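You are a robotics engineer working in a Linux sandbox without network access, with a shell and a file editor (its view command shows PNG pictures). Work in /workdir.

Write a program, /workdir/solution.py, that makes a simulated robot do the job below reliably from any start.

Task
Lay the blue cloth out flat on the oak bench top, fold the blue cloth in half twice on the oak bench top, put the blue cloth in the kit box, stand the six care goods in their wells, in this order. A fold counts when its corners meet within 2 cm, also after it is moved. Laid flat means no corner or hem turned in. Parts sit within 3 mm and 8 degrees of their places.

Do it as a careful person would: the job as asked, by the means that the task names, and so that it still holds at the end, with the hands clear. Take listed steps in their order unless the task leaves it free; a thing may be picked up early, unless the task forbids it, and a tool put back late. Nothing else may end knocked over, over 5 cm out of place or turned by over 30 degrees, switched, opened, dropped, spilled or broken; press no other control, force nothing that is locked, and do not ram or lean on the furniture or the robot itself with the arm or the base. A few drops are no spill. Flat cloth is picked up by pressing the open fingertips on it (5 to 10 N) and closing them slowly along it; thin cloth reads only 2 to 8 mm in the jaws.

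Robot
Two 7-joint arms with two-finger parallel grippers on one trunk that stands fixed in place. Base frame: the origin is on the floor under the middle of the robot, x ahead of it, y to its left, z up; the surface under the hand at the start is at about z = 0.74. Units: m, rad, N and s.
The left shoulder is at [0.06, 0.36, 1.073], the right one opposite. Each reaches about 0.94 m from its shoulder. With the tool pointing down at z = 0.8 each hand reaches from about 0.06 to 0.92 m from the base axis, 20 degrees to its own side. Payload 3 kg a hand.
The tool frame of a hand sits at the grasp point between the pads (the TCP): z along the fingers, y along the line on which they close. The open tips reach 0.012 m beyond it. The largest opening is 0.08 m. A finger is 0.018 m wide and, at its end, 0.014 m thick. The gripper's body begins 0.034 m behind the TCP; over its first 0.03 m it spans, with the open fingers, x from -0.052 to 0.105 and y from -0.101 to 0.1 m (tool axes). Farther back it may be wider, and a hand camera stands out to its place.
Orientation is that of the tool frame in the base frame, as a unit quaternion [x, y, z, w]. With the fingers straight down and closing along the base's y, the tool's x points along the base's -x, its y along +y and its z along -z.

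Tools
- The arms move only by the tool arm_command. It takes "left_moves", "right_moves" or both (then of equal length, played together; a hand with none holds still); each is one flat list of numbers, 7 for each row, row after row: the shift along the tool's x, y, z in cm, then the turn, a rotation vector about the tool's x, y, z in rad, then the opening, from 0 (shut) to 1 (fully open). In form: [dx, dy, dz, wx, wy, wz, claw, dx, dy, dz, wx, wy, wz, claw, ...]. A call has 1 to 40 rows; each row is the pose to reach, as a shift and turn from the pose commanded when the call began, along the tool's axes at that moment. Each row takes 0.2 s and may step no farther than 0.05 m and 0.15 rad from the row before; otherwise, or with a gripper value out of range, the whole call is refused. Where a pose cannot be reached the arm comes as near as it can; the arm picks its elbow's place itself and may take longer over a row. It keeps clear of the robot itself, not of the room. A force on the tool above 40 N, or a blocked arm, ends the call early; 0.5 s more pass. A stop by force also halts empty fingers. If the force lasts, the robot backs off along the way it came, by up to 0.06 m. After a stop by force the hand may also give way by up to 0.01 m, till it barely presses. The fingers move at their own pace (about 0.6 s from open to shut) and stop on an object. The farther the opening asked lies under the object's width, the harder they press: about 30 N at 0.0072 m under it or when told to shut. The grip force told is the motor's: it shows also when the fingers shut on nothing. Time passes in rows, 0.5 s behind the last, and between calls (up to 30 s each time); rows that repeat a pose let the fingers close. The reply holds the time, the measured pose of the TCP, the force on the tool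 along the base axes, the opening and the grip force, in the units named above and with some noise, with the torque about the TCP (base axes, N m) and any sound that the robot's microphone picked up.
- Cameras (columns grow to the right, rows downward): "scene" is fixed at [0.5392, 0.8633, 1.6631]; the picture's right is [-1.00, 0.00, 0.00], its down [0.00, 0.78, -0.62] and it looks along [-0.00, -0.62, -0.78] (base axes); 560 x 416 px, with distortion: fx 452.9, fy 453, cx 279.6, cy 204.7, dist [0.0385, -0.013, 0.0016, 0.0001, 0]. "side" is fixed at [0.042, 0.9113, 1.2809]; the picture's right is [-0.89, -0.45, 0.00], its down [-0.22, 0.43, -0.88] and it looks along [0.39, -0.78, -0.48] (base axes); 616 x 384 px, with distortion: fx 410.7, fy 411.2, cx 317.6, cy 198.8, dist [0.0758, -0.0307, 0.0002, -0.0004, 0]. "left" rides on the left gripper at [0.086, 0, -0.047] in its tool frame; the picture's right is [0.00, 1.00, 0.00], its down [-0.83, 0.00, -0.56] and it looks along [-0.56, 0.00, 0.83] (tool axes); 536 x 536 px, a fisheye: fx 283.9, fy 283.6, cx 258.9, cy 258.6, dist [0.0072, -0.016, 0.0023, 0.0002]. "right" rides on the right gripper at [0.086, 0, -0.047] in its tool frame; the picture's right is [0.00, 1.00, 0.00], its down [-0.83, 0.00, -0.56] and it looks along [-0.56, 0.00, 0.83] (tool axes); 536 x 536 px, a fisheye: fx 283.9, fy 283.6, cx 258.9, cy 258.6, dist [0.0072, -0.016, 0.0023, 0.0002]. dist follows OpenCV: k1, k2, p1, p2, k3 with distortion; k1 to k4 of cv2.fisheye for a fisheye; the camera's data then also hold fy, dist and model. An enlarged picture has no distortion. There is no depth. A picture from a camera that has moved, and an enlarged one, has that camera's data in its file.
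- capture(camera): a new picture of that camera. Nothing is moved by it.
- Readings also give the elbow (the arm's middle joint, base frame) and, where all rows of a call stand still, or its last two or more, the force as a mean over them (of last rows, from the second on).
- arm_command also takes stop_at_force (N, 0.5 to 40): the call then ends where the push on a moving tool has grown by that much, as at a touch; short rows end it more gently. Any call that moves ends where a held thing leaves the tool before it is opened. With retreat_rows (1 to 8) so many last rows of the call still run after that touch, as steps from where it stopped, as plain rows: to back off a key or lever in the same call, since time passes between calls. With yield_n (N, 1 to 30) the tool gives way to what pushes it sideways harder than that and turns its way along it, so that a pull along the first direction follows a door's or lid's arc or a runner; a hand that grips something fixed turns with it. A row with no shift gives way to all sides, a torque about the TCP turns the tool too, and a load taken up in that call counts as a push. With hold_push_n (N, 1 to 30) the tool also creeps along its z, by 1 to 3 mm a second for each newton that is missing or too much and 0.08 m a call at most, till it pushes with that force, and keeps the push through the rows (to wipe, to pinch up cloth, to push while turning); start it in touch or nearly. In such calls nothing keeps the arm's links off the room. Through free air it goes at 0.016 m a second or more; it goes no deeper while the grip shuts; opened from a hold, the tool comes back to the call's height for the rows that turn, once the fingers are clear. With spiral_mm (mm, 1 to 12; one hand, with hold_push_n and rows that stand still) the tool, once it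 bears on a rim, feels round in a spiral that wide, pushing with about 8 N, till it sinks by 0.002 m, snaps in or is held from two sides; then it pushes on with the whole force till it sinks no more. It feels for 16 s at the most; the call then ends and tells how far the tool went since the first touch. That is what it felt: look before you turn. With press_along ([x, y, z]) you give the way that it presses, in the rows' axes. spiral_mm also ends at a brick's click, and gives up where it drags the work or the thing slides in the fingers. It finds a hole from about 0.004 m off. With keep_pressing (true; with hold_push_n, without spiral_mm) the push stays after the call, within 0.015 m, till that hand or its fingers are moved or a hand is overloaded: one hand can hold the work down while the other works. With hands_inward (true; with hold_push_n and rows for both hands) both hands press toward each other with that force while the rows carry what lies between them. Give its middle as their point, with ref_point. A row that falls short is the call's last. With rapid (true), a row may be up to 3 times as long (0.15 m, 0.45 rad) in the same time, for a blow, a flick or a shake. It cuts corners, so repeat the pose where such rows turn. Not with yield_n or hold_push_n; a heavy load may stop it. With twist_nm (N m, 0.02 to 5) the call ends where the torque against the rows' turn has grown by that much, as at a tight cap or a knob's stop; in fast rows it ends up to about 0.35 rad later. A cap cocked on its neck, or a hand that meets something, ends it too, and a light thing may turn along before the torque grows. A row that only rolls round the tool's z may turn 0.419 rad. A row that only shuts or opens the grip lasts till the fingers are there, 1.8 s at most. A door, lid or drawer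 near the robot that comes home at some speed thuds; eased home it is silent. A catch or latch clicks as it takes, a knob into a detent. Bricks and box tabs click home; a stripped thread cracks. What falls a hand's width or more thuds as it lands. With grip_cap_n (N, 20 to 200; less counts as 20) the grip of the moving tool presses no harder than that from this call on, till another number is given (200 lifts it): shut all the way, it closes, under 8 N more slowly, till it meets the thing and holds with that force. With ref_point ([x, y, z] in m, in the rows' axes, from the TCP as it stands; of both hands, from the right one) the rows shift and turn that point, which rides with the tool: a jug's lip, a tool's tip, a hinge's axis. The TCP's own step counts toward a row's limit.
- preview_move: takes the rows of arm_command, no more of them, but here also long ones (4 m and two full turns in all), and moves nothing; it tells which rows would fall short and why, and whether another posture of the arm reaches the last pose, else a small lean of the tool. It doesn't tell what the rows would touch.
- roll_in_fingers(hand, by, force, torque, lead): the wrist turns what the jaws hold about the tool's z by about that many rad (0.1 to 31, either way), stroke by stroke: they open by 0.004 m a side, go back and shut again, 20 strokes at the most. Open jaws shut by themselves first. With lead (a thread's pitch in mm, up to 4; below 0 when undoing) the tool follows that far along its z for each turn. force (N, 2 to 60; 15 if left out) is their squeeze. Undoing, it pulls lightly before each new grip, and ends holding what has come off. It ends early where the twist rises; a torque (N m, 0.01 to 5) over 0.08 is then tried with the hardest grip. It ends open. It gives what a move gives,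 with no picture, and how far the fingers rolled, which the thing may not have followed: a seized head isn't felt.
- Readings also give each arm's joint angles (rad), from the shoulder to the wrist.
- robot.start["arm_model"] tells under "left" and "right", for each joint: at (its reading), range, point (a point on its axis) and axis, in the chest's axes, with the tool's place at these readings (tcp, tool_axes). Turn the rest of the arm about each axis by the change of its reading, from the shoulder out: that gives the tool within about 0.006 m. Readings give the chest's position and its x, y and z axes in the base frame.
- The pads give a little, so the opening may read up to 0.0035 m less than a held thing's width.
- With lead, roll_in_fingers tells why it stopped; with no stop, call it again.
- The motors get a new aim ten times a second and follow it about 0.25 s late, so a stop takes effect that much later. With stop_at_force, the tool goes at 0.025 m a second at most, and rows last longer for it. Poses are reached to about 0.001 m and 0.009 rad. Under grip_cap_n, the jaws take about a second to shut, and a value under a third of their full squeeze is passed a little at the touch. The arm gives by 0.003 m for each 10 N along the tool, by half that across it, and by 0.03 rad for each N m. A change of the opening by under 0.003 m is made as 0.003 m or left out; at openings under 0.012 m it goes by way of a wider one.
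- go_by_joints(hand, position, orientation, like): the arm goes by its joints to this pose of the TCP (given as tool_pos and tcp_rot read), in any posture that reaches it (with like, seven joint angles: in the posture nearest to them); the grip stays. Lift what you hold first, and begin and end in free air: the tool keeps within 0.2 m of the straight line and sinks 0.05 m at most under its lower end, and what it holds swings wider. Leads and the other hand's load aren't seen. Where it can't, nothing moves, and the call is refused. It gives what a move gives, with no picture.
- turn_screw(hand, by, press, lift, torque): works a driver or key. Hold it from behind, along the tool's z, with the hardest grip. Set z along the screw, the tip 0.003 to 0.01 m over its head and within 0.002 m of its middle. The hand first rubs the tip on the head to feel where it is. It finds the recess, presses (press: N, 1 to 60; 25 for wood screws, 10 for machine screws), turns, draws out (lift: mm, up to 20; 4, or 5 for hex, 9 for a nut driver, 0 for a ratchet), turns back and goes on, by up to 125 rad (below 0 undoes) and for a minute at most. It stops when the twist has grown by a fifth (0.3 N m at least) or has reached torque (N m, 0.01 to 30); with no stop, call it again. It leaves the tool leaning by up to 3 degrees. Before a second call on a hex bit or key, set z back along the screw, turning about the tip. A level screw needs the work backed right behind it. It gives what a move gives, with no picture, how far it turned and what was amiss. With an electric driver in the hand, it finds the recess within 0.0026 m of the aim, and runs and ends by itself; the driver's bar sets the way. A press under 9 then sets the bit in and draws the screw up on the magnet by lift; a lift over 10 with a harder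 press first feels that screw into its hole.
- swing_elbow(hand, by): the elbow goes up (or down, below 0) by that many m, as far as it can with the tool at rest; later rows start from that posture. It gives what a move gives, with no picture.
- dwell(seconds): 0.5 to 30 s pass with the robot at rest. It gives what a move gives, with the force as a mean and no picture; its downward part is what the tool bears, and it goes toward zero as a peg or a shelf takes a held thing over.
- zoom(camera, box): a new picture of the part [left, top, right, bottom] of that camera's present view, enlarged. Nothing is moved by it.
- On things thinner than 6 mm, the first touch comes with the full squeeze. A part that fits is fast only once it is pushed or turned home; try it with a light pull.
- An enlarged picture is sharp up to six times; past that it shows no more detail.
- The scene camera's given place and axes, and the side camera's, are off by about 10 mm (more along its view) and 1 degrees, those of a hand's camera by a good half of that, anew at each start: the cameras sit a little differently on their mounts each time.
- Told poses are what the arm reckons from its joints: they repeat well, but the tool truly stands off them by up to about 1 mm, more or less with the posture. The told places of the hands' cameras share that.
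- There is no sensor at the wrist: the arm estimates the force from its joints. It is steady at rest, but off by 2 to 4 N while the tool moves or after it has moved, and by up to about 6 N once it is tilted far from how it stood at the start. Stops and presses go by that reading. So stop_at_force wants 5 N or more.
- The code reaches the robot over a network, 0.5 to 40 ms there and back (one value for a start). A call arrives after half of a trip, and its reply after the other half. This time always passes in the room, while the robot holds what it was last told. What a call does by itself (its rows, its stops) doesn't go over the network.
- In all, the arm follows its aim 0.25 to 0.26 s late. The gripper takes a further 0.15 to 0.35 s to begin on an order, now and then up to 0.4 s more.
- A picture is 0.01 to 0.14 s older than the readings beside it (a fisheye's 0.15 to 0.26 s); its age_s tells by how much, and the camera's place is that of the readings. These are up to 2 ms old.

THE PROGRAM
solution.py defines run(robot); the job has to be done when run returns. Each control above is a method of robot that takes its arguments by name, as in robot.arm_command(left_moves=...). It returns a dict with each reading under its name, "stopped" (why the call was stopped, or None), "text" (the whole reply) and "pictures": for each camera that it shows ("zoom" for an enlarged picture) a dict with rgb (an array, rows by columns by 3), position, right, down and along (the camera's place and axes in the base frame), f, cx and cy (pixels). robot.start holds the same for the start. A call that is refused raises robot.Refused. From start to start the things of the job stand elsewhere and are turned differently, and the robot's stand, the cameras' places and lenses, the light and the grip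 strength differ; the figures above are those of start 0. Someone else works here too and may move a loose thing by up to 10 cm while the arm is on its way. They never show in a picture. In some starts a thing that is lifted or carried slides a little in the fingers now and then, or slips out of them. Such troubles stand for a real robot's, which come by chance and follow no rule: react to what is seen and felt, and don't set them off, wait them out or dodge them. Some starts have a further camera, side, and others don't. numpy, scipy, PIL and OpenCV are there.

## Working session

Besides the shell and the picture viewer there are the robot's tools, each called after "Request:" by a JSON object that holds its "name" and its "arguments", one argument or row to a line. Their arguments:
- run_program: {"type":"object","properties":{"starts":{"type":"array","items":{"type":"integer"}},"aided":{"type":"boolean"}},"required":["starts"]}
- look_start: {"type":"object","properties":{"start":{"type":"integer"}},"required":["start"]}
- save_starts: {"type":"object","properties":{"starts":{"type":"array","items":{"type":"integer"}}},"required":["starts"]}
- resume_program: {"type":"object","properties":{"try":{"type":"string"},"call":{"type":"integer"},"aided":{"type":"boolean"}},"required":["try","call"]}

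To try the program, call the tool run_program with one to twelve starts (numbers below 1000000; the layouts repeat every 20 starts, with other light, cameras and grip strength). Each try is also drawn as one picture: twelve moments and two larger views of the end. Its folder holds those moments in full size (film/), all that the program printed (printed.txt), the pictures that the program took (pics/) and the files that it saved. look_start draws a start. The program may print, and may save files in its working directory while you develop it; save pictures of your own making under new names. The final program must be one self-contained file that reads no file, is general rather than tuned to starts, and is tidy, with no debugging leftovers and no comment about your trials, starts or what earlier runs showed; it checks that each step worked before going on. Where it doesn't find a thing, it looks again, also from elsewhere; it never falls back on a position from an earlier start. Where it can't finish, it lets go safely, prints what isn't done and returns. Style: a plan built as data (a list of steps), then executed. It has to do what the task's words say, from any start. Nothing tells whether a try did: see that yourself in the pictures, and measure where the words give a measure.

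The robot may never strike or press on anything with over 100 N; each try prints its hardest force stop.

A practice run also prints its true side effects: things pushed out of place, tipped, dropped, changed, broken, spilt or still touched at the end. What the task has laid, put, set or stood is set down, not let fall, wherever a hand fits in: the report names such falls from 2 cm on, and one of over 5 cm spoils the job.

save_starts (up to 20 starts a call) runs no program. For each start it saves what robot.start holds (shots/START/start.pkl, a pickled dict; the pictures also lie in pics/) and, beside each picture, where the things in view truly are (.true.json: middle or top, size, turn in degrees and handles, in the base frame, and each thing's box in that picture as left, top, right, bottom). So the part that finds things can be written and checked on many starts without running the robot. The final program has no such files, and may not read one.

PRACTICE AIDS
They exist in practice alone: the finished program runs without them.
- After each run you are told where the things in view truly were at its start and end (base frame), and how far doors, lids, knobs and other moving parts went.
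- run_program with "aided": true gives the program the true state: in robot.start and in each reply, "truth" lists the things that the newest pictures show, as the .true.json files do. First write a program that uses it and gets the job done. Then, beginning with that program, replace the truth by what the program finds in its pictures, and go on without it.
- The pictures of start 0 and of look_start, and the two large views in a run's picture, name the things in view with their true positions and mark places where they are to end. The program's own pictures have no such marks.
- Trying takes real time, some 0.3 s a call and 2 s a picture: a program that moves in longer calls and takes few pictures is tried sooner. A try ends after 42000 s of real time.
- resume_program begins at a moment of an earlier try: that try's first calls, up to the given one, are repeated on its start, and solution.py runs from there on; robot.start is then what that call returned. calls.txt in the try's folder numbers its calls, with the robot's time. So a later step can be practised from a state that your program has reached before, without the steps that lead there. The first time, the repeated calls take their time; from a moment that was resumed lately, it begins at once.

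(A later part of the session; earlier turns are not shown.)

```bash
cd /workdir && cat src/g_cloth.py && cat dev/e7.py && cat dev/hooks.py
```

```text
# ---------------------------------------------------------------- handling the cloth

TOUCH_Z = BENCH_Z + TIP + 0.006     # of the TCP, just short of pressing on the cloth
PINCH_GAP = 0.044
PINCH_FORCE = 7


class Cloth:
    """Looks at the cloth, spreads it, folds it and carries it."""

    def __init__(self, arms, room):
        self.arms, self.room = arms, room
        self.shape = None
        self.tried = []

    def outline_in(self, view, grain=0.001):
        room = self.room
        low, high = room.edges[[0, 2]] + 0.003, room.edges[[1, 3]] - 0.003
        plan = view.plan(low, high, BENCH_Z + 0.002, grain)
        blue = ((warmth(plan) < -0.02) & (plan[..., 1] > plan[..., 0])).astype(np.uint8)
        box = room.bay + turned([(-0.1, -0.1), (-0.1, 0.1), (0.21, 0.1), (0.21, -0.1)], room.box_heading())
        in_box = cv2.fillConvexPoly(np.zeros_like(blue), np.int32((box - low)[:, ::-1] / grain), 1)
        blue &= (in_box == 0) | (plan[..., 1] > 1.28 * plan[..., 0] + 3)
        found = outlines(cv2.morphologyEx(blue, cv2.MORPH_OPEN, np.ones((3, 3))), low, grain)
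        outline, area = max(found, key=lambda f: f[1], default=(None, 0.0))
        return Shape(outline) if area > 0.004 else None

    def see(self):
        """Finds the cloth's outline from above; looks from elsewhere if it is not under the camera."""
        arms, around = self.arms, self.room.work
        waiting = Pose(around[0] - 0.08, around[1] - 0.44, 0.98, np.pi / 2)
        for shift in ((0, 0), (0, 0.25), (0.1, 0.1), (-0.1, 0.1)):
            above = view_pose(around - [0, 0.02], -np.pi / 2, 0.40, 0.45)
            arms.travel({"left": within_reach("left", above), "right": waiting}, rest=1)
            self.shape = self.outline_in(arms.look("left"))
            arms.look("right")
            if self.shape and norm(self.shape.middle - around) < 0.13:
                return self.shape
            around = self.shape.middle if self.shape else self.room.work + shift
            around = np.array([around[0], max(around[1], self.room.work[1] - 0.03)])
        raise Trouble("the cloth is not to be seen")

    # ------------------------------------------------------------ pinching and laying

    def pinch_poses(self, hand, xy, ridge, gap, swings=(0,)):
        """Poses that pinch up a ridge of about this heading at xy, the plainest first, with their cost."""
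        middle, options = middle_yaw(hand, xy), []
        for flip, swing, pitch in product((0, np.pi), swings, (0, -0.15, 0.15, -0.3, 0.3, 0.45)):
            pose = pitched(xy, TOUCH_Z, wrap(ridge + flip + swing, middle), pitch, gap)
            if in_reach(hand, pose) and self.room.clearance(pose) > 0.004 and (hand, *np.round(xy, 2)) not in self.tried:
                options.append((0.5 * abs(swing) + abs(pitch) + 0.03 * abs(pose.yaw - middle), pose))
        return sorted(options)

    def pinch_pair(self, spots, swings=(0,), turn=0.0):
        """Poses for both hands that leave room between the arms, and their cost; None if there are none."""
        options = [[(cost, pose, arm_balls(hand, pose)) for cost, pose in self.pinch_poses(hand, *spot, swings)
                    if abs(pose.yaw + turn - middle_yaw(hand, self.room.work + [0, 0.12 * SIDE[hand]])) < 2.3]
                   for hand, spot in zip(HANDS, spots)]
        for left, right in sorted(product(*options), key=lambda pair: pair[0][0] + pair[1][0]):
            if room_between(left[2], right[2]) > 0.025:
                return left[0] + right[0], dict(left=left[1], right=right[1])
        return None

    def pinch(self, poses, give=0.0):
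        """Presses the open fingertips on the cloth and shuts them slowly; two hands give way to each other."""
        arms = self.arms
        arms.go({h: arms.route(h, within_reach(h, p._replace(z=p.z + 0.09))) + [p] for h, p in poses.items()})
        middle = np.mean([xy_of(p) for p in poses.values()], axis=0)
        ways = {}
        for hand, pose in poses.items():
            inward = unit(heading(middle - xy_of(pose)))
            drift = inward * give * pose.gap / 2 * abs(cross(unit(pose.yaw), inward))
            ways[hand] = [shifted(pose, drift * k)._replace(gap=pose.gap * (1 - k)) for k in np.linspace(0, 1, 9)]
        arms.move(ways, lead=3, rest=4, hold_push_n=PINCH_FORCE)
        arms.go({h: [shifted(arms.pose(h), (0, 0), 0.03)] for h in poses}, lead=1)
        log('pinched',{h:arms.gap(h) for h in poses})
        for h in poses: arms.look(h)
        self.check_hold(poses)

    def check_hold(self, hands):
        if min(map(self.arms.gap, hands)) < 0.0007:
            raise Trouble("the cloth is not in the fingers")

    def smooth_off(self, hands, gap, give=0.0):
        """Opens the fingers while they press lightly, which irons the pinch out, and lifts them."""
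        arms = self.arms
        poses = {h: arms.pose(h) for h in hands}
        middle = np.mean([xy_of(p) for p in poses.values()], axis=0)
        ways = {}
        for hand, pose in poses.items():
            outward = unit(heading(xy_of(pose) - middle))
            drift = outward * give * gap / 2 * abs(cross(unit(pose.yaw), outward))
            ways[hand] = [shifted(pose, drift * k)._replace(gap=gap * k) for k in np.linspace(0, 1, 5)]
        arms.move(ways, lead=1, rest=2, hold_push_n=4)
        arms.go({h: [within_reach(h, shifted(arms.pose(h), (0, 0), 0.08))] for h in hands})

    def carry(self, poses, stations):
        """Takes two hands as a pair through stations (middle, height, turn so far, width)."""
        across = xy_of(poses["left"]) - xy_of(poses["right"])
        ways = {hand: [] for hand in HANDS}
        for (middle, z, turn, width), hand in product(stations, HANDS):
            pose = poses[hand]
            xy = middle + SIDE[hand] * width / 2 * unit(heading(across) + turn)
            ways[hand].append(within_reach(hand, Pose(*xy, z, pose.yaw + turn, *turned(pose[4:6], turn), 0.0)))
        return ways

    # ------------------------------------------------------------ spreading

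    def spot_at(self, vertex):
        inset = np.clip(0.027 / np.tan(vertex.angle / 2), 0.02, 0.035)
        return vertex.xy + inset * unit(vertex.inward), vertex.inward, PINCH_GAP

    def best_pair(self, shape):
        """The poses for the two vertices that are most worth holding, or None."""
        pairs = [(pair_merit(shape, a, b), a, b) for a, b in permutations(shape.vertices, 2)
                 if norm(a.xy - b.xy) > 0.13 and abs(wrap(heading(a.xy - b.xy) - np.pi / 2)) < 1.75]
        pairs = [(m + CHEAT[0](a, b), a, b) for m, a, b in pairs]
        best = (-np.inf, None)
        for merit, a, b in sorted(pairs, key=lambda pair: -pair[0]):
            if merit < best[0]:
                break
            spots = [self.spot_at(a), self.spot_at(b)]
            turn = wrap(np.pi / 2 - heading(spots[0][0] - spots[1][0]))
            found = self.pinch_pair(spots, (0, -0.4, 0.4, -0.8, 0.8), turn)
            log('  pair',round(merit,2),a.xy,b.xy,round(a.squareness,2),round(b.squareness,2),found and round(found[0],2))
            if found and merit - 0.5 * found[0] - 0.2 * abs(turn) > best[0]:
                best = (merit - 0.5 * found[0] - 0.2 * abs(turn), found[1])
        return best[1] if best[0] > max((pair[0] for pair in pairs), default=0) - 1.5 else None

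    def tow(self, shape):
        """Drags the cloth to the middle of the work square with the left hand."""
        arms, way = self.arms, self.room.work - shape.middle
        ahead = shape.points[np.argmax((shape.points - shape.middle) @ way
                                       - 3 * np.abs(cross(shape.points - shape.middle, way)))]
        share = 0.7 if shape.area > 0.4 * CLOTH_SIDE ** 2 else 0.1
        options = self.pinch_poses("left", shape.middle + share * (ahead - shape.middle), heading(way), 0.06,
                                   (0, -0.5, 0.5, -1.0, 1.0))
        if not options:
            raise Trouble("the cloth is out of reach")
        self.pinch({"left": options[0][1]})
        there = within_reach("left", shifted(arms.pose("left"), way))
        arms.go({"left": [there, there._replace(z=TOUCH_Z + 0.012)]})
        arms.set_gap(["left"], 0.05)

    def stretch_and_lay(self, shape, poses):
        """Hangs the cloth from both hands, draws it taut and lays it down behind them."""
        arms, work = self.arms, self.room.work
        across = xy_of(poses["left"]) - xy_of(poses["right"])
        turn = wrap(np.pi / 2 - heading(across))
        forward = np.sign(cross(across, shape.middle - xy_of(poses["right"])))
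        self.pinch(poses, give=1.0)
        left, right = (xy_of(arms.pose(h)) for h in HANDS)
        middle, width = (left + right) / 2, norm(left - right)
        end = work + [forward * (CLOTH_SIDE / 2 - 0.02), 0]
        start, top = end - [forward * 0.32, -0.02], BENCH_Z + 0.32
        arms.go(self.carry(poses, [(middle + (start - middle) * k ** 2, 0.84 + (top - 0.84) * k ** 0.5, turn * k, width)
                                   for k in np.linspace(0.1, 1, 5)]))
        self.check_hold(HANDS)
        arms.move(self.carry(poses, [(start, top, turn, 0.35)]), step=0.005, stop_at_force=7)
        width = norm(xy_of(arms.pose("left")) - xy_of(arms.pose("right")))
        log('stretched',width,arms.force('left'),arms.force('right'))
        arms.call("capture", camera="scene")
        end[1] += max(0.0, width - 0.25) * 0.7
        arms.go(self.carry(poses, [(start + (end - start) * k, top + (TOUCH_Z + 0.012 - top) * k, turn, width)
                                   for k in (0.25, 0.5, 0.75, 1)] + [(end, TOUCH_Z, turn, width)]), step=0.035)
        self.smooth_off(HANDS, PINCH_GAP, give=1.0)

    def is_flat(self, shape):
        return shape.is_oblong(CLOTH_SIDE, CLOTH_SIDE, 0.014)

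    # ------------------------------------------------------------ folding

    def slip_off(self, hands, way):
        """Opens the fingers a little and wipes the pinched ridge over as they leave."""
        arms = self.arms
        arms.set_gap(hands, 0.03)
        arms.go({h: [shifted(arms.pose(h), way * 0.03, 0.02), within_reach(h, shifted(arms.pose(h), way * 0.05, 0.08))]
                 for h in hands}, step=0.02)

    def fold_across(self, shape, gap=PINCH_GAP):
        """Lifts the middle line with both hands and lays the two hanging halves down together."""
        arms, work = self.arms, self.room.work
        across = max(shape.sides, key=lambda side: abs(side[1]))
        across = across * np.sign(across[1]) * (1 - 0.044 / norm(across))
        found = self.pinch_pair([(shape.centre + SIDE[h] * across / 2, heading(across), gap) for h in HANDS])
        if not found:
            raise Trouble("the cloth's middle line is out of reach")
        poses, turn, width = found[1], wrap(np.pi / 2 - heading(across)), norm(across)
        self.pinch(poses)
        top, start, end = BENCH_Z + CLOTH_SIDE / 2 + 0.02, work + [0.10, 0], work - [0.10, 0]
        arms.go(self.carry(poses, [(shape.centre, top, 0, width), (start, top, turn, width)]), step=0.025, rest=2)
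        self.check_hold(HANDS)
        arms.call("capture", camera="scene")
        arms.go(self.carry(poses, [(end + [0.02, 0], TOUCH_Z + 0.012, turn, width), (end, TOUCH_Z + 0.004, turn, width)]),
                step=0.025)
        self.slip_off(HANDS, unit(np.pi))

    def hang_and_lay(self, pose, end, way, drop):
        """Lifts what the right hand pinches until it hangs, and lays it down along `way`, ending at `end`."""
        arms = self.arms
        top = end.z + drop
        start = shifted(end, -way * (drop + 0.02), drop)
        arms.go({"right": [within_reach("right", p._replace(z=top, gap=0.0)) for p in (pose, start)]}, step=0.025, rest=2)
        self.check_hold(["right"])
        arms.call("capture", camera="scene")
        arms.look("right")
        arms.go({"right": [shifted(end, -way * 0.02, 0.008), end]}, step=0.025)
        self.slip_off(["right"], way)

    def fold_along(self, shape, gap=0.06):
        """Lifts the strip by its middle with the right hand and lays the two hanging halves down together."""
        options = self.pinch_poses("right", shape.centre, heading(shape.sides[0]), gap)
        if not options:
            raise Trouble("the middle of the strip is out of reach")
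        pose = options[0][1]
        self.pinch({"right": pose})
        way = unit(wrap(heading(shape.sides[1]), np.pi / 2, np.pi))
        self.hang_and_lay(pose, shifted(pose, way * 0.07, 0.007)._replace(gap=0.0), way, CLOTH_SIDE / 2)
        self.spine = way

    def stow(self, shape, gap=0.05):
        """Takes the pack by its spine and lays it in the box."""
        room = self.room
        side = max(shape.sides, key=lambda side: abs(side @ self.spine))
        side = side * np.sign(side @ self.spine)
        outward = unit(heading(side))
        options = self.pinch_poses("right", shape.centre + side / 2 - 0.022 * outward, heading(side), gap)
        if not options:
            raise Trouble("the pack's spine is out of reach")
        pose = options[0][1]
        self.pinch({"right": pose})
        way = unit(wrap(room.box_heading(), heading(side), np.pi / 2))
        end = pitched(room.bay + way * (norm(side) / 2 - 0.022), TOUCH_Z + 0.012,
                      pose.yaw + wrap(heading(way) - heading(side)), 0, 0.0)
        arms, drop = self.arms, norm(side)
        start = shifted(end, -way * (drop - 0.04), drop - 0.02)
        arms.go({"right": [within_reach("right", p._replace(z=BENCH_Z + drop + 0.05, gap=0.0)) for p in (pose, start)]}, step=0.025, rest=2)
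        self.check_hold(["right"])
        arms.call("capture", camera="scene")
        arms.look("right")
        arms.go({"right": [start, end]}, step=0.02)
        arms.set_gap(["right"], 0.04)
        arms.go({"right": [shifted(arms.pose("right"), (0, 0), 0.1)]})
CHEAT=[lambda a,b:0]
def cheat(a,b):
    c=np.array(_TR['blue cloth']['own_corners'])[:,:2]
    i,j=[int(np.argmin(norm(c-v.xy))) for v in(a,b)]; d=[norm(c[k]-v.xy) for k,v in((i,a),(j,b))]
    q=[np.exp(-(x/.03)**2) for x in d]
    return 3*q[0]*q[1]*((i-j)%2==1)
def report(tag,s):
    c=np.array(_TR['blue cloth']['own_corners'])
    log('SHAPE',tag,'area',round(s.area/CLOTH_SIDE**2,3),'sides',norm(np.array(s.sides)),'missing',round(s.missing,4),'open',_TR['blue cloth']['lies_open'],'top',_TR['blue cloth']['top_z'],'d01,12,23,30,02,13',np.array([norm(c[i]-c[j]) for i,j in((0,1),(1,2),(2,3),(3,0),(0,2),(1,3))]))
def let_go(a):
    hs=[h for h in HANDS if a.asked_gap[h]==0]
    if hs:
        if any(a.gap(h)>.0007 for h in hs): a.move({h:[within_reach(h,a.pose(h)._replace(z=min(a.pose(h).z,.80)))] for h in hs})
        a.set_gap(hs,.05)
def clear_square(a,room):
    G=Goods(a,room); TAG[0]='aside'
    for k in range(2):
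      for g in GOODS:
        try:
            if g not in room.goods: room.overview([g])
            if room.goods[g][1]>room.work[1]-.26: G.pick(g); G.set_aside(g)
        except Trouble as e: log('TROUBLE',e); a.move({'right':[a.pose('right')._replace(z=CLEAR_Z)]})
def run(robot):
    sid=start_id(robot); a=Arms(robot); room=Room(a)
    TAG[0]='survey'; room.survey(); log('edges',room.edges,'bay',room.bay,'work',room.work)
    clear_square(a,room)
    if sid%3: CHEAT[0]=cheat
    C=Cloth(a,room); flat=False
    for k in range(6):
        try:
            TAG[0]=f'see{k}'; s=C.see(); report(k,s); TAG[0]=f'op{k}'
            if C.is_flat(s): flat=True; break
            if k==5: break
            poses=C.best_pair(s)
            if poses: log('R2',[np.array(p) for p in poses.values()]); C.stretch_and_lay(s,poses)
            else: log('TOW'); C.tow(s)
        except Trouble as e: log('TROUBLE',e); let_go(a)
    if not flat: return
    try:
        TAG[0]='f1'; C.fold_across(s,[.044,.06][sid%2]); TAG[0]='see_f1'; s=C.see(); report('f1',s)
        TAG[0]='f2'; C.fold_along(s,[.06,.08][sid//2%2]); TAG[0]='see_f2'; s=C.see(); report('f2',s)
        TAG[0]='box'; C.stow(s); TAG[0]='see_box'; a.travel({'left':parked('left'),'right':view_pose(room.bay,0,.3,.4)}); a.look('right'); report('box',s)
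    except Trouble as e: log('TROUBLE',e); let_go(a)

# ================= development hooks
import time as _time, pickle as _pickle
_T0=_time.time(); _N=[0,0]; _ARMS=[None]; TAG=['']
def log(*a):
    with open('log.txt','a') as f, np.printoptions(precision=4,suppress=True,linewidth=200): print(*a,file=f)
def truth(name):
    for t in _ARMS[0].readings.get('truth') or []:
        if t['name']==name: return t
_TR={}
_call=Arms.call
def _logged(self,control,**kw):
    _ARMS[0]=self
    try: r=_call(self,control,**kw)
    except Trouble as e:
        log('REFUSED',control,e); raise
    _N[0]+=1
    for t in r.get('truth') or []: _TR[t['name']]=t
    if control in('capture','zoom'):
        _N[1]+=1; cam=kw['camera']; c=truth('blue cloth')
        _pickle.dump({'pic':r['pictures'][cam if control=='capture' else 'zoom'],'cloth':c,'mount':self.mount.get(cam),'truth':r.get('truth'),'st':{k:v for k,v in self.readings.items() if k not in('pictures','text','truth')}},open(f'snap{_N[1]:03d}_{TAG[0]}_{cam}.pkl','wb'))
        log(f'#{_N[0]} snap{_N[1]} {cam} {TAG[0]}',(c.get('own_corners'),c.get('lies_open'),c.get('top_z')) if c else '')
    else:
        hs=[h for h in HANDS if h+'_moves' in kw or kw.get('hand')==h]
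        n=max([len(kw.get(h+'_moves',[]))//7 for h in HANDS])
        msg=f"#{_N[0]} {control if control!='arm_command' else ''} n={n} {({k:v for k,v in kw.items() if 'moves' not in k}) or ''} real={_time.time()-_T0:.0f} clk={r.get('clock')}"
        if control=='preview_move': msg+=' '+r['text']
        else:
            for h in hs: msg+=f" {h[0].upper()}={np.round(self.pose(h)[:6],4).tolist()} F={r.get(h+'_force')} o={r.get(h+'_opening')} g={r.get(h+'_gripper_force')}"
            if r.get('stopped'): msg+=' STOP '+str(r['stopped'])[:200]
            
        log(msg)
    return r
Arms.call=_logged
_STARTS={(0.6581,0.2306):0,(0.4804,0.0669):1,(0.483,0.0473):2,(0.5956,0.2632):3,(0.676,0.1743):4,(0.5148,0.1834):5,(0.4802,0.0689):6,(0.5914,0.1984):7,(0.4807,0.2654):8,(0.5423,0.1109):9,(0.6035,0.1539):10,(0.6719,0.0375):11,(0.5235,0.2892):12,(0.5981,0.2269):13,(0.5152,0.0684):14,(0.603,0.1384):15,(0.4085,-0.0387):16,(0.4698,0.2728):17,(0.6165,0.19):18,(0.4077,0.0501):19}
def start_id(robot):
    p=np.array(robot.start['left_tool_pos'][:2]); return min(_STARTS.items(),key=lambda kv:np.linalg.norm(p-kv[0]))[1]
def thing(robot,name):
    return [t for t in robot.start['truth'] if t['name']==name][0]
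```

```bash
cd /workdir && cat src/b_bench.py src/c_find.py src/d_shape.py
```

```text
# ---------------------------------------------------------------- the bench, and the cameras' mounts

OUTWARD = np.array([[-1.0, 0.0], [1.0, 0.0], [0.0, -1.0], [0.0, 1.0]])     # near, far, right, left edge


def rough_edges(views):
    """How far the oak top extends along each outward direction."""
    extents = []
    for view in views:
        rows, columns = np.nonzero(largest_blob(warmth(view.colour) > 0.16))
        if len(rows) > 2000:
            places = view.places(np.c_[columns, rows], BENCH_Z)
            places = places[norm(places - view.origin[:2]) < 0.7]
            extents.append(np.percentile(places @ OUTWARD.T, 99.9, axis=0))
    if len(extents) < 4:
        raise Trouble("the bench top is not in view")
    return np.sort(extents, axis=0)[-2]


def edge_pixels(view, edges, k):
    """Pixels that lie on one edge of the bench top."""
    out, along = OUTWARD[k], OUTWARD[3 if k < 2 else 1]
    low, high = (-edges[2], edges[3]) if k < 2 else (-edges[0], edges[1])
    across = edges[k] + np.arange(-0.04, 0.04, 0.0005)
    points = np.arange(low + 0.02, high - 0.02, 0.005)[:, None, None] * along + across[:, None] * out
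    strip = view.sample(view.colour, at_height(points, BENCH_Z))
    drop = -cv2.Sobel(cv2.GaussianBlur(strip[..., 0] - strip[..., 2], (0, 0), 2), -1, 1, 0)
    at = 20 + np.argmax(drop[:, 20:-20], axis=1)
    line = np.arange(len(at))
    pixels = view.pixels(at_height(points[line, at], BENCH_Z))
    near = norm(points[line, at] - view.origin[:2]) < 2.2 * (view.origin[2] - BENCH_Z)
    good = ((warmth(strip[line, at - 16]) > 0.18) & (warmth(strip[line, at + 16]) < 0.12)
            & (norm(pixels - view.centre) < 0.53 * len(view.colour)) & near
            & (pixels.min(1) > 8) & (pixels.max(1) < len(view.colour) - 8)
            & (view.origin[:2] @ out < edges[k] - 0.02))
    return pixels[good]


def calibrate(views):
    """The error of each hand camera's mount, and the bench's edges, from views at several yaws."""
    edges = rough_edges([v for hand in HANDS for v in views[hand]])
    seen = [(view, k, edge_pixels(view, edges, k)) for hand in HANDS for view in views[hand] for k in range(4)]

    def misses(x):
        for hand, mount in zip(HANDS, x[:12].reshape(2, 6)):
            for view in views[hand]:
                view.remount(mount)
        outward = OUTWARD @ np.array([unit(x[16]), unit(x[16] + np.pi / 2)])
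        off = [x[:12] / 0.01]
        for view, k, pixels in seen:
            normal = at_height(outward[k] * (view.origin[2] - BENCH_Z), x[12 + k] - view.origin[:2] @ outward[k])
            off.append(view.rays(pixels) @ normal * view.focal[0] / norm(normal))
        return np.concatenate(off)

    x = start = np.r_[np.zeros(12), edges, 0.0]
    for tolerance in (6.0, 1.5, 0.5):
        x = least_squares(misses, x, bounds=(start - 0.05, start + 0.05), loss="cauchy", f_scale=tolerance,
                          x_scale=0.01).x
    if np.median(np.abs(misses(x))) > 1.0:
        raise Trouble("the bench's edges do not agree between the views")
    return dict(zip(HANDS, x[:12].reshape(2, 6))), x[12:16] * [-1, 1, -1, 1]


# ---------------------------------------------------------------- finding the wells and the goods

INSERT_Z = 0.7635
WELL_FLOOR_Z = 0.744
WELL_PLAY = 0.0015              # a well is this much wider than its good

# hues in degrees; band: how far up the body has those hues; crown: width of the top face
Good = namedtuple("Good", "name hues saturation band width height crown")
GOODS = [
    Good("pink polish jar", (327, 357), 0.22, 0.042, 0.038, 0.042, 0.038),
    Good("green silk reel", (100, 146), 0.30, 0.042, 0.025, 0.046, 0.025),
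    Good("purple pearl vial", (265, 325), 0.25, 0.038, 0.016, 0.050, 0.016),
    Good("yellow wax stick", (42, 56), 0.62, 0.042, 0.020, 0.056, 0.020),
    Good("red dusting brush", (-8, 20), 0.55, 0.030, 0.014, 0.057, 0.011),
    Good("teal wash bottle", (153, 200), 0.30, 0.054, 0.031, 0.070, 0.020),
]


def find_wells(view, low, high, grain=0.0004):
    """The empty wells in a part of the bench, narrowest first, as rows of x, y and width."""
    plan = view.plan(low, high, INSERT_Z, grain)
    grey = plan.mean(-1)
    size = int(0.044 / grain) | 1
    rim = cv2.blur(cv2.morphologyEx(grey, cv2.MORPH_CLOSE, np.ones((size, size))), (15, 15))
    dark = (grey < 0.76 * rim).astype(np.uint8)
    _, labels, stats, centres = cv2.connectedComponentsWithStats(dark)
    wells = []
    for (_, _, w, h, area), centre in zip(stats[1:], centres[1:]):
        width = 2 * grain * np.sqrt(area / np.pi)
        if 0.011 < width < 0.048 and 0.62 < area / max(w, h) ** 2 < 0.86:
            xy = low + grain * centre[::-1]
            xy, width, cream = fit_well(view, xy, width)
            if cream:
                wells.append([*xy, width])
    return np.array(sorted(wells, key=lambda well: well[2])).reshape(-1, 3)


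def fit_well(view, xy, width):
    """Fits a circle to where a well's dark meets the cream insert."""
    spokes = unit(np.linspace(0, 2 * np.pi, 48, endpoint=False)).T
    radii = width / 2 + np.arange(-0.003, 0.004, 0.0001)
    fan = view.sample(view.colour, at_height(xy + spokes[:, None] * radii[:, None], INSERT_Z))
    rise = cv2.Sobel(cv2.blur(fan.mean(-1), (7, 1)), -1, 1, 0)
    rim = xy + spokes * radii[np.argmax(rise, axis=1), None]
    fit = least_squares(lambda c: norm(rim - c[:2]) - c[2], [*xy, width / 2], loss="cauchy", f_scale=0.0003).x
    around = fan[:, -1]
    cream = (np.abs(warmth(around) - 0.08) < 0.08) & (around[:, 1] > 0.91 * around[:, 0]) & (around[:, 1] > 55)
    round_ = np.median(np.abs(norm(rim - fit[:2]) - fit[2])) < 0.0008
    return fit[:2], 2 * fit[2], round_ and cream.mean() > 0.75


def refine_mount(views, sightings, mount):
    """Improves a camera's mount until the six wells fall on the same places in all its views."""
    pixels = [view.pixels(at_height(wells[:, :2], INSERT_Z)) for view, wells in zip(views, sightings)]

    def places(trial):
        for view in views:
            view.remount(trial)
        return np.array([view.places(uv, INSERT_Z) for view, uv in zip(views, pixels)])

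    def misses(trial):
        found = places(trial)
        height = np.mean([view.origin[2] for view in views]) - INSERT_Z
        return np.r_[(found - found.mean(0)).ravel() / (0.001 * height), (trial - mount) / 0.003]

    better = least_squares(misses, mount, loss="soft_l1", x_scale=0.003).x
    return better, places(better).mean(0)


def hue_mask(view, good):
    hue, saturation, value = np.moveaxis(cv2.cvtColor(view.colour, cv2.COLOR_RGB2HSV), -1, 0)
    low, high = good.hues
    return ((hue - low) % 360 < high - low) & (saturation > good.saturation) & (value > 30)


def sightings_of(view, good):
    """Patches of a good's hue and about its size: the pixel at the middle of each, and how well it fits."""
    mask = cv2.morphologyEx(hue_mask(view, good).astype(np.uint8), cv2.MORPH_CLOSE, np.ones((3, 3)))
    _, _, stats, centres = cv2.connectedComponentsWithStats(mask)
    found = []
    for area, pixel in zip(stats[1:, cv2.CC_STAT_AREA], centres[1:]):
        ray = view.rays(pixel)
        if area >= 10 and ray[2] < -0.3:
            distance = (BENCH_Z + good.band / 2 - view.origin[2]) / ray[2]
            shown = good.width * good.band * norm(ray[:2]) - np.pi / 4 * ray[2] * (
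                good.width ** 2 - (good.crown ** 2 if good.band < good.height else 0))
            ratio = area * (distance / view.focal[0]) ** 2 / max(shown, 1e-4)
            if 0.2 < ratio < 2.0:
                found.append((pixel, min(ratio, 1 / ratio)))
    return found


def find_good(views, good, edges):
    """Where most views see this good on the right hand's part of the bench, or None."""
    votes = np.array([[*view.places(pixel, BENCH_Z + good.band / 2), fit]
                      for view in views for pixel, fit in sightings_of(view, good)]).reshape(-1, 3)
    votes = votes[(votes[:, :2] > edges[[0, 2]]).all(1) & (votes[:, :2] < edges[[1, 3]]).all(1)]
    votes = votes[norm(votes[:, :2] - SHOULDER["right"][:2]) < 0.9]
    if not len(votes):
        return None
    weights = votes[:, 2] * (norm(votes[:, None, :2] - votes[:, :2]) < 0.02)
    return np.average(votes[:, :2], axis=0, weights=weights[np.argmax(weights.sum(1))])


def fit_crown(view, good, xy, span=0.008, grain=0.00025):
    """The middle of a standing good's top face near xy, and how clearly its rim shows."""
    half = span + good.crown / 2 + 0.002
    plan = np.log(view.plan(xy - half, xy + half, BENCH_Z + good.height, grain) + 10)
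    plan = np.dstack([plan.mean(-1), 2 * (plan - plan.mean(-1, keepdims=True))])
    slope = [cv2.GaussianBlur(cv2.Sobel(plan, -1, *d), (0, 0), 1.5) / (8000 * grain) for d in ((0, 1), (1, 0))]
    cells = int(2 * span / grain)
    score = np.zeros((cells, cells), np.float32)
    for u in unit(np.linspace(0, 2 * np.pi, 60, endpoint=False)).T:
        i, j = np.round((half - span + u * good.crown / 2) / grain).astype(int)
        score += np.sqrt(norm((u[0] * slope[0] + u[1] * slope[1])[i:i + cells, j:j + cells])) / 60
    best = np.unravel_index(np.argmax(score), score.shape)
    return xy - span + grain * np.array(best), float(score[best])


# ---------------------------------------------------------------- the cloth's outline

CLOTH_SIDE = 0.29
STEP = 0.002                    # between the points of an outline

# inward: heading of the bisector; squareness: near 1 for a right angle with straight legs
Vertex = namedtuple("Vertex", "index xy inward angle squareness")


def cross(a, b):
    return a[..., 0] * b[..., 1] - a[..., 1] * b[..., 0]


class Shape:
    """The outline of the cloth from above, counter-clockwise."""

    def __init__(self, outline):
        ring = np.vstack([outline, outline[:1]])
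        run = np.r_[0, np.cumsum(norm(np.diff(ring, axis=0)))]
        points = np.array([np.interp(np.arange(0, run[-1], STEP), run, column) for column in ring.T]).T
        area = cross(points, np.roll(points, -1, 0)).sum() / 2
        self.points, self.area = points[::int(np.sign(area))], abs(area)
        moments = cv2.moments(np.float32(self.points))
        self.middle = np.array([moments["m10"], moments["m01"]]) / moments["m00"]
        frame = cv2.boxPoints(cv2.minAreaRect(np.float32(self.points * 1000))) / 1000
        self.centre = frame.mean(0)
        self.sides = sorted((frame[1] - frame[0], frame[2] - frame[1]), key=norm)
        self.missing = norm(frame[:, None] - self.points).min(1).max()      # of the worst corner of the frame
        self.vertices = self.find_vertices()

    def stretch(self, first, last):
        return self.points[np.arange(first, last + 1) % len(self.points)]

    def find_vertices(self, leg=14):
        ahead, behind = (np.roll(self.points, k, 0) - self.points for k in (-leg, leg))
        angle = np.arctan2(cross(ahead, behind), (ahead * behind).sum(1)) % (2 * np.pi)
        sharpest = np.min([np.roll(angle, k) for k in range(-leg, leg + 1)], axis=0)
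        vertices = []
        for i in np.flatnonzero((angle == sharpest) & (angle < 2.4)):
            legs = [self.stretch(i + 2, i + 25), self.stretch(i - 25, i - 2)[::-1]]
            opening = (heading(legs[1][-1] - legs[1][0]) - heading(legs[0][-1] - legs[0][0])) % (2 * np.pi)
            squareness = np.exp(-((opening - np.pi / 2) / 0.35) ** 2 - (max(map(bulge, legs)) / 0.005) ** 2)
            vertices.append(Vertex(i, self.points[i], heading(ahead[i]) + angle[i] / 2, angle[i], squareness))
        return vertices

    def bulge_between(self, a, b):
        """How far the outline strays from the straight line between two vertices, on the nearer way round."""
        i, j = sorted((a.index, b.index))
        return min(bulge(self.stretch(i, j)), bulge(self.stretch(j, i + len(self.points))))

    def is_oblong(self, short, long, within):
        """Whether it fills a rectangle of this size out to its corners."""
        size = norm(np.array(self.sides))
        return bool(np.abs(size - [short, long]).max() < within and self.missing < within + 0.004
                    and self.area > (size[0] - within) * (size[1] - within))


def bulge(points):
    chord = points[-1] - points[0]
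    return np.abs(cross(points - points[0], chord)).max() / max(norm(chord), 1e-6)


def pair_merit(shape, a, b):
    """How likely two vertices are the ends of one hem."""
    length = norm(a.xy - b.xy)
    hem = np.exp(-(shape.bulge_between(a, b) / 0.025) ** 2 - ((length - CLOTH_SIDE + 0.005) / 0.03) ** 2)
    pointed = sum(min(2.4 - vertex.angle, 0.8) for vertex in (a, b))
    return a.squareness + b.squareness + 2 * hem + 0.5 * pointed + 2 * (1 - abs(length / CLOTH_SIDE - 1))
```

```bash
cd /workdir && cat src/e_room.py src/f_goods.py; cat lg.sh sh2.py off.py
```

```text
# ---------------------------------------------------------------- what is where

BAY_FROM_WELLS = 0.145          # from the middle of the wells to the middle of the cloth's compartment
BAY_SIDE = 0.182
BOX_TOP_Z = 0.766


class Room:
    """The bench, the box, the goods and the bystanders, as last seen."""

    def __init__(self, arms):
        self.arms = arms
        self.edges = None           # near x, far x, right y, left y
        self.wells = {}             # good -> place of its well
        self.bay = None             # middle of the cloth's compartment
        self.goods = {}             # good -> place
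        self.seated = set()
        self.bystanders = np.zeros((0, 4))
        self.work = None            # middle of the square on which the cloth is worked

    def survey(self):
        """Looks over the bench with both hands, and calibrates their cameras on its edges."""
        arms = self.arms
        views = {h: [arms.look(h)] for h in HANDS}
        for x, y, yaw, height in ((0.54, 0.30, 0.0, 0.42), (0.62, 0.24, np.pi / 2, 0.29), (0.53, 0.26, np.pi, 0.39)):
            arms.travel({h: view_pose((x, y * SIDE[h]), -SIDE[h] * yaw, height) for h in HANDS}, rest=1)
            for h in HANDS:
                views[h].append(arms.look(h))
        arms.mount, self.edges = calibrate(views)
        arms.walls = (self.edges[1] + 0.005, self.edges[2] - 0.005)
        views = views["left"] + views["right"]
        low, high = self.edges[[0, 2]], self.edges[[1, 3]]
        wells = max((find_wells(view, low, high, 0.001) for view in views[4:]), key=len)
        if len(wells) < 4:
            raise Trouble("the wells are not in view")
        self.measure_box(np.median(wells[:, :2], axis=0))
        self.look_for_goods(views)
        self.bystanders = self.find_bystanders(views)
        left_of_box = self.bay[1] + BAY_SIDE / 2 + 0.055 + CLOTH_SIDE / 2
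        self.work = np.array([max(self.edges[0] + 0.03, 0.385) + CLOTH_SIDE / 2, max(left_of_box, 0.08)])

    def measure_box(self, around):
        """Looks at the wells from several sides, which also refines the right camera's mount."""
        arms, views, sightings = self.arms, [], []
        for yaw, back in ((np.pi, 0.0), (np.pi / 2, 0.0), (0.0, 0.0), (0.0, 0.07), (np.pi / 4, 0.02), (2.3, 0.04)):
            arms.travel({"left": parked("left"), "right": pitched(around - back * unit(yaw), 0.91, yaw, 0)}, rest=1)
            view = arms.look("right")
            wells = find_wells(view, around - 0.22, around + 0.22)
            if len(wells) == len(GOODS):
                around = wells[:, :2].mean(0)
                views.append(view)
                sightings.append(wells)
            if len(views) == 4:
                break
        else:
            raise Trouble("the six wells were not seen from several sides")
        arms.mount["right"], places = refine_mount(views, sightings, arms.mount["right"])
        self.wells = dict(zip(sorted(GOODS, key=lambda good: good.width), places))
        across = np.linalg.svd(places - places.mean(0))[2][1]
        bays = places.mean(0) + BAY_FROM_WELLS * np.array([across, -across])
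        colours = sum(warmth(view.sample(view.colour, at_height(bays[None], BENCH_Z))[0]) for view in views)
        self.bay = bays[np.argmin(colours)]

    def find_bystanders(self, views, grain=0.005):
        """Posts round whatever hides the oak from every view, besides the cloth, the box and the goods."""
        low, high = self.edges[[0, 2]] + 0.02, self.edges[[1, 3]] - 0.02
        plans = np.array([view.plan(low, high, BENCH_Z, grain) for view in views])
        oak = (warmth(plans) > 0.12) & (warmth(plans) < 0.42)
        blue = (warmth(plans) < -0.12) & (plans[..., 1] > plans[..., 0])
        disc = cv2.getStructuringElement(cv2.MORPH_ELLIPSE, (9, 9))
        cloth = cv2.dilate((~oak.any(0) & (blue.sum(0) > 1)).astype(np.uint8), disc)
        hidden = cv2.morphologyEx((~oak.any(0) & (cloth == 0)).astype(np.uint8), cv2.MORPH_OPEN, disc)
        known = np.array([self.bay, self.wells_middle(), *self.goods.values()])
        rims = [rim[::2] for rim, _ in outlines(hidden, low, grain) if norm(rim.mean(0) - known).min() > 0.08]
        return np.array([[*xy, 0.006, BENCH_Z + 0.10] for rim in rims for xy in rim]).reshape(-1, 4)

    def wells_middle(self):
        return np.mean(list(self.wells.values()), axis=0)

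    def box_heading(self):
        return heading(self.wells_middle() - self.bay)

    def follow_box(self, view):
        """Moves the box, as remembered, onto the empty wells in this view. Returns how far, or None."""
        seen = find_wells(view, self.wells_middle() - 0.2, self.wells_middle() + 0.2)
        empty = [good for good in GOODS if good not in self.seated]
        known = np.array([self.wells[good] for good in empty]).reshape(-1, 2)
        alike = np.abs(seen[:, 2:] - [good.width + WELL_PLAY for good in empty]) < 0.003
        options = []
        for (i, k), turn in product(np.argwhere(alike), np.arange(-0.6, 0.61, 0.02)):
            moved = turned(known - known[k], turn) + seen[i, :2]
            near = alike * np.maximum(0.005 - norm(seen[:, None, :2] - moved), 0)
            options.append((near.sum() - 0.01 * norm(moved - known).mean(), turn, np.argwhere(near > 0).tolist()))
        if not options:
            return None
        _, turn, pairs = max(options)
        now, before = (places[index, :2] for places, index in zip((seen, known), np.transpose(pairs)))

        def follow(xy):
            return turned(xy - before.mean(0), turn) + now.mean(0)

        self.bay = follow(self.bay)
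        self.wells = {good: follow(xy) for good, xy in self.wells.items()}
        self.wells.update({empty[k]: seen[i, :2] for i, k in pairs})
        self.goods.update({good: self.wells[good] for good in self.seated})
        return norm(now - before).max()

    def look_for_goods(self, views, goods=GOODS):
        """Updates the places of the goods that these views show; returns those that they don't."""
        found = {good: find_good(views, good, self.edges) for good in goods}
        self.goods.update({good: xy for good, xy in found.items() if xy is not None})
        return [good for good, xy in found.items() if xy is None]

    def overview(self, goods):
        """Looks from high up, and from elsewhere too, until all these goods have been seen."""
        near, (_, y) = self.edges[0], self.wells_middle()
        for xy, yaw in (((near + 0.22, y + 0.05), 0.0), ((near + 0.2, y + 0.25), 0.0),
                        ((near + 0.3, y - 0.05), np.pi), ((near + 0.15, y + 0.1), np.pi / 2)):
            self.arms.travel({"right": view_pose(xy, yaw, 0.37, 0.4)})
            goods = self.look_for_goods([self.arms.look("right")], goods)
            if not goods:
                break
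        return goods

    def posts(self, but=None):
        """Everything that stands on the bench, as upright posts."""
        rows = [[*xy, good.width / 2, BENCH_Z + good.height + 0.004 * (good in self.seated)]
                for good, xy in self.goods.items() if good != but]
        box = [(u, v) for u in np.arange(-0.09, 0.201, 0.01) for v in np.arange(-0.09, 0.091, 0.01)
               if u > 0.085 or max(abs(u), abs(v)) > 0.085]
        rows += [[*xy, 0.006, BOX_TOP_Z] for xy in self.bay + turned(box, self.box_heading())]
        return np.concatenate([rows, self.bystanders])

    def clearance(self, pose, but=None):
        posts = self.posts(but)
        return clearance(pose, posts[norm(posts[:, :2] - xy_of(pose)) < 0.16], self.arms.walls)


# ---------------------------------------------------------------- handling the goods

GRIP_HEIGHT = 0.041             # of the TCP above a good's foot: the hand's body then clears the tallest good
HOVER_Z = 0.86
PITCHES = (0, -0.1, -0.2, -0.32, -0.45, -0.56, 0.15, 0.3, 0.45, 0.56)


class Goods:
    """Picks the care goods up with the right hand and stands them down again."""

    def __init__(self, arms, room):
        self.arms, self.room = arms, room
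        self.pitch = 0.0            # of the fingers against the good that they hold

    def best_pose(self, good, xy, foot_z, pitches):
        """The roomiest and most upright pose round a good that stands at xy, and its room."""
        middle, gap = middle_yaw("right", xy), good.width + 0.016
        posts = self.room.posts(but=good)
        posts = posts[norm(posts[:, :2] - xy) < 0.16]
        options = []
        for yaw, pitch in product(middle + np.arange(-2.5, 2.51, 0.2), pitches):
            pose = pitched(xy, foot_z + GRIP_HEIGHT, yaw, pitch, gap)
            if all(in_reach("right", pose._replace(z=z)) for z in (pose.z, HOVER_Z, CLEAR_Z)):
                free = clearance(pose, posts, self.arms.walls)
                options.append((min(free, 0.012) - 0.012 * abs(pitch) - 0.001 * abs(yaw - middle + 0.6), pose, free))
        if not options:
            raise Trouble(f"no pose reaches the {good.name}")
        return max(options)[1:]

    def sight_pose(self, pose):
        """A hovering pose, as the given one is turned, with the camera as nearly over it as can be."""
        hover = pose._replace(z=HOVER_Z + 0.02)
        ahead = 0.13 * np.tan(max(pitch_of(pose) - 0.1, 0.0))
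        offset = rotation_of(hover).apply(CAMERA_ON_TOOL)[:2] + ahead * unit(pose.yaw)
        for share in (1.0, 0.7, 0.4):
            moved = shifted(hover, -share * offset)
            if in_reach("right", moved) and clearance(moved, self.room.bystanders, self.arms.walls) > 0.015:
                return moved
        return hover

    def sees_at(self, good, xy, within):
        found = find_good([self.arms.look("right")], good, self.room.edges)
        return found is not None and norm(found - xy) < within

    def aim_at(self, good):
        """Finds the good again from close by; returns the pose in which to grip it."""
        arms, room = self.arms, self.room
        for _ in range(3):
            pose, free = self.best_pose(good, room.goods[good], BENCH_Z, PITCHES)
            arms.travel({"right": pose._replace(z=CLEAR_Z)}, rest=1)
            view = arms.look("right")
            if room.look_for_goods([view], [good]) and room.overview([good]):
                raise Trouble(f"the {good.name} is not to be seen")
            if norm(room.goods[good] - xy_of(pose)) > 0.015:
                continue
            aslant, _ = fit_crown(view, good, room.goods[good], span=0.012)
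            arms.go({"right": [self.sight_pose(pose._replace(x=aslant[0], y=aslant[1]))]}, rest=1)
            xy, score = fit_crown(arms.look("right"), good, aslant, span=0.009)
            log('aim',good.name,'aslant',(aslant-xy)*1000,'hue',(room.goods[good]-xy)*1000,'true',(np.array(_TR[good.name]['centre'][:2])-xy)*1000 if good.name in _TR else '',np.array(pose[3:6]),'free',free,'score',score)
            room.goods[good] = xy
            if free < 0.001:
                raise Trouble(f"there is no room round the {good.name}")
            pose = pose._replace(x=xy[0], y=xy[1])
            arms.go({"right": [pose._replace(z=BENCH_Z + good.height + TIP + 0.012)]}, rest=1)
            if self.sees_at(good, xy, 0.012):
                return pose
        raise Trouble(f"the {good.name} was not where it had been seen")

    def pick(self, good):
        arms = self.arms
        pose = self.aim_at(good)
        arms.go({"right": [pose]}, step=0.012, rest=1)
        arms.set_gap(["right"], 0.0)
        self.pitch = pitch_of(pose)
        self.check_hold(good)
        arms.go({"right": [arms.pose("right")._replace(z=CLEAR_Z)]}, step=0.03)
        self.check_hold(good)

    def holds(self, good):
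        return self.arms.asked_gap["right"] == 0 and -0.006 < self.arms.gap("right") - good.width < 0.004

    def check_hold(self, good):
        if not self.holds(good):
            raise Trouble(f"the {good.name} is not in the fingers")

    def lower(self, pose, from_z):
        """Lowers what is held towards the pose until it touches; returns how high above it that was."""
        arms = self.arms
        arms.go({"right": [pose._replace(z=from_z)]}, rest=1)
        arms.go({"right": [pose._replace(z=from_z)]})
        arms.move({"right": [pose._replace(z=pose.z - 0.002)]}, step=0.0025, rest=1, stop_at_force=6)
        return arms.pose("right").z - pose.z

    def release(self, good):
        """Lets go and rises. Returns whether the good stayed behind; if not, the jaws are shut on it again."""
        arms = self.arms
        pose = arms.pose("right")._replace(gap=good.width + 0.016)
        if self.room.clearance(pose, but=good) < 0.003:
            pose = pose._replace(gap=good.width + 0.009)
        arms.set_gap(["right"], pose.gap)
        arms.go({"right": [pose._replace(z=CLEAR_Z)]}, step=0.03)
        self.room.goods[good] = xy_of(pose)
        if self.sees_at(good, xy_of(pose), 0.025):
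            return True
        arms.set_gap(["right"], 0.0)
        return not self.holds(good)

    def free_spot(self, good):
        """A place on the bench, away from the cloth's square, where the good is easy to take again."""
        room = self.room
        spots = np.array(list(product(np.arange(room.edges[0] + 0.04, room.edges[1] - 0.12, 0.01),
                                      np.arange(room.edges[2] + 0.13, room.bay[1] + 0.02, 0.01))))
        reach = norm(spots - SHOULDER["right"][:2])
        spots = spots[(reach > 0.36) & (reach < 0.74) & (norm(spots - room.bay) > 0.15)]
        posts = room.posts(but=good)
        free = (norm(spots[:, None] - posts[:, :2]) - posts[:, 2] + 0.04 * (posts[:, 3] <= BOX_TOP_Z)).min(1)
        return spots[np.argmax(np.minimum(free, 0.10) + 0.1 * np.minimum(norm(spots - room.bay), 0.22)
                               - 0.02 * norm(spots - room.wells[good]))]

    def set_aside(self, good):
        """Stands the held good on a free spot of the bench."""
        xy = self.free_spot(good)
        pose = self.best_pose(good, xy, BENCH_Z, [self.pitch])[0]._replace(gap=0.0)
        self.arms.travel({"right": pose._replace(z=CLEAR_Z)})
        self.check_hold(good)
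        self.lower(pose, pose.z + 0.015)
        if not self.release(good):
            raise Trouble(f"the {good.name} did not leave the fingers")

    def aim_at_well(self, good):
        """Finds the good's well again from close by; returns the pose that seats the good, and its room."""
        arms, room = self.arms, self.room
        for attempt in range(4):
            pose, free = self.best_pose(good, room.wells[good], WELL_FLOOR_Z, [self.pitch])
            pose = pose._replace(gap=0.0)
            arms.travel({"right": self.sight_pose(pose)._replace(z=CLEAR_Z + 0.08 * (attempt % 2))}, rest=1)
            self.check_hold(good)
            moved = room.follow_box(arms.look("right"))
            log('well',good.name,moved,np.array(pose[3:6]),'free',free)
            if moved is not None and moved < 0.01 and attempt % 2 == 0:
                return shifted(pose, room.wells[good] - xy_of(pose)), free
        raise Trouble(f"the well of the {good.name} is not to be seen")

    def seat(self, good):
        """Stands the held good in its well."""
        arms = self.arms
        pose, free = self.aim_at_well(good)
        if free < 0.002:
            raise Trouble(f"there is no room round the well of the {good.name}")
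        arms.go({"right": [pose._replace(z=CLEAR_Z)]})
        arms.look("right")
        short = self.lower(pose, pose.z + INSERT_Z - WELL_FLOOR_Z + 0.014)
        if short > 0.008:
            down = rotation_of(arms.pose("right")).inv().apply([0, 0, -1])
            arms.move({"right": [arms.pose("right")]}, rest=1, hold_push_n=10, spiral_mm=4,
                      press_along=[float(v) for v in down])
            short = arms.pose("right").z - pose.z
        log('seat',good.name,'short',short*1000,'off',(xy_of(arms.pose('right'))-xy_of(pose))*1000)
        if short > 0.012:
            raise Trouble(f"the {good.name} did not go into its well")
        if not self.release(good):
            raise Trouble(f"the {good.name} did not leave the fingers")
        self.room.seated.add(good)
#!/bin/sh
# lg.sh RUN START : non-call lines of a log
grep -v '^#\|^left_\|^right_\|^left\|^righ' runs/$1_start$2/log.txt | sed 's/np.float64//g; s/Pose(.*yaw=(\(.\{5\}\).*lean_x=(\(.\{5\}\).*lean_y=(\(.\{5\}\).*gap[^)]*)/yaw \1 \2 \3/' | cut -c1-${3:-170}
from off import *
# sh2.py cols size run:snap ...
cols,size=int(sys.argv[1]),int(sys.argv[2]); ims=[]
for a in sys.argv[3:]:
    r,ns=a.split(':')
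    for n in ns.split(','):
        f=glob.glob(f'runs/{r.replace("/","_start")}/snap{int(n):03d}*')[0]; im=np.asarray(load(f)['pic']['rgb']); im=cv2.resize(im,(size,size*im.shape[0]//im.shape[1]),interpolation=cv2.INTER_AREA).copy()
        cv2.putText(im,f'{r}:{n}',(4,14),0,.45,(255,255,0),1); ims.append(im)
grid(ims,cols)
import pickle,glob,sys,numpy as np,cv2,types
from PIL import Image
np.set_printoptions(precision=2,suppress=True,linewidth=200)
S=types.ModuleType('S'); exec(compile(''.join(open(f).read() for f in sorted(glob.glob('src/*.py'))),'src','exec'),S.__dict__)
def load(f): return pickle.load(open(f,'rb'))
def snaps(run,pat): return [load(f) for f in sorted(glob.glob(f'{run}/snap*{pat}*.pkl'))]
def runs(n): return sorted(glob.glob(f'runs/{n:03d}_start*'),key=lambda r:int(r.split('start')[1]))
def true(sid): 
    return {t['name']:t for t in __import__('json').load(open(glob.glob(f'shots/{sid%20}/pics/*scene.true.json')[0]))['things']}
def grid(ims,cols,out='v/s.png'):
    h=max(i.shape[0] for i in ims);w=max(i.shape[1] for i in ims); W=np.zeros((-(-len(ims)//cols)*h,cols*w,3),np.uint8)
    for k,i in enumerate(ims):
        i=np.clip(i,0,255).astype(np.uint8)
        if i.ndim==2: i=np.dstack([i]*3)
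        W[k//cols*h:k//cols*h+i.shape[0],k%cols*w:k%cols*w+i.shape[1]]=i
    Image.fromarray(W).save(out)
```

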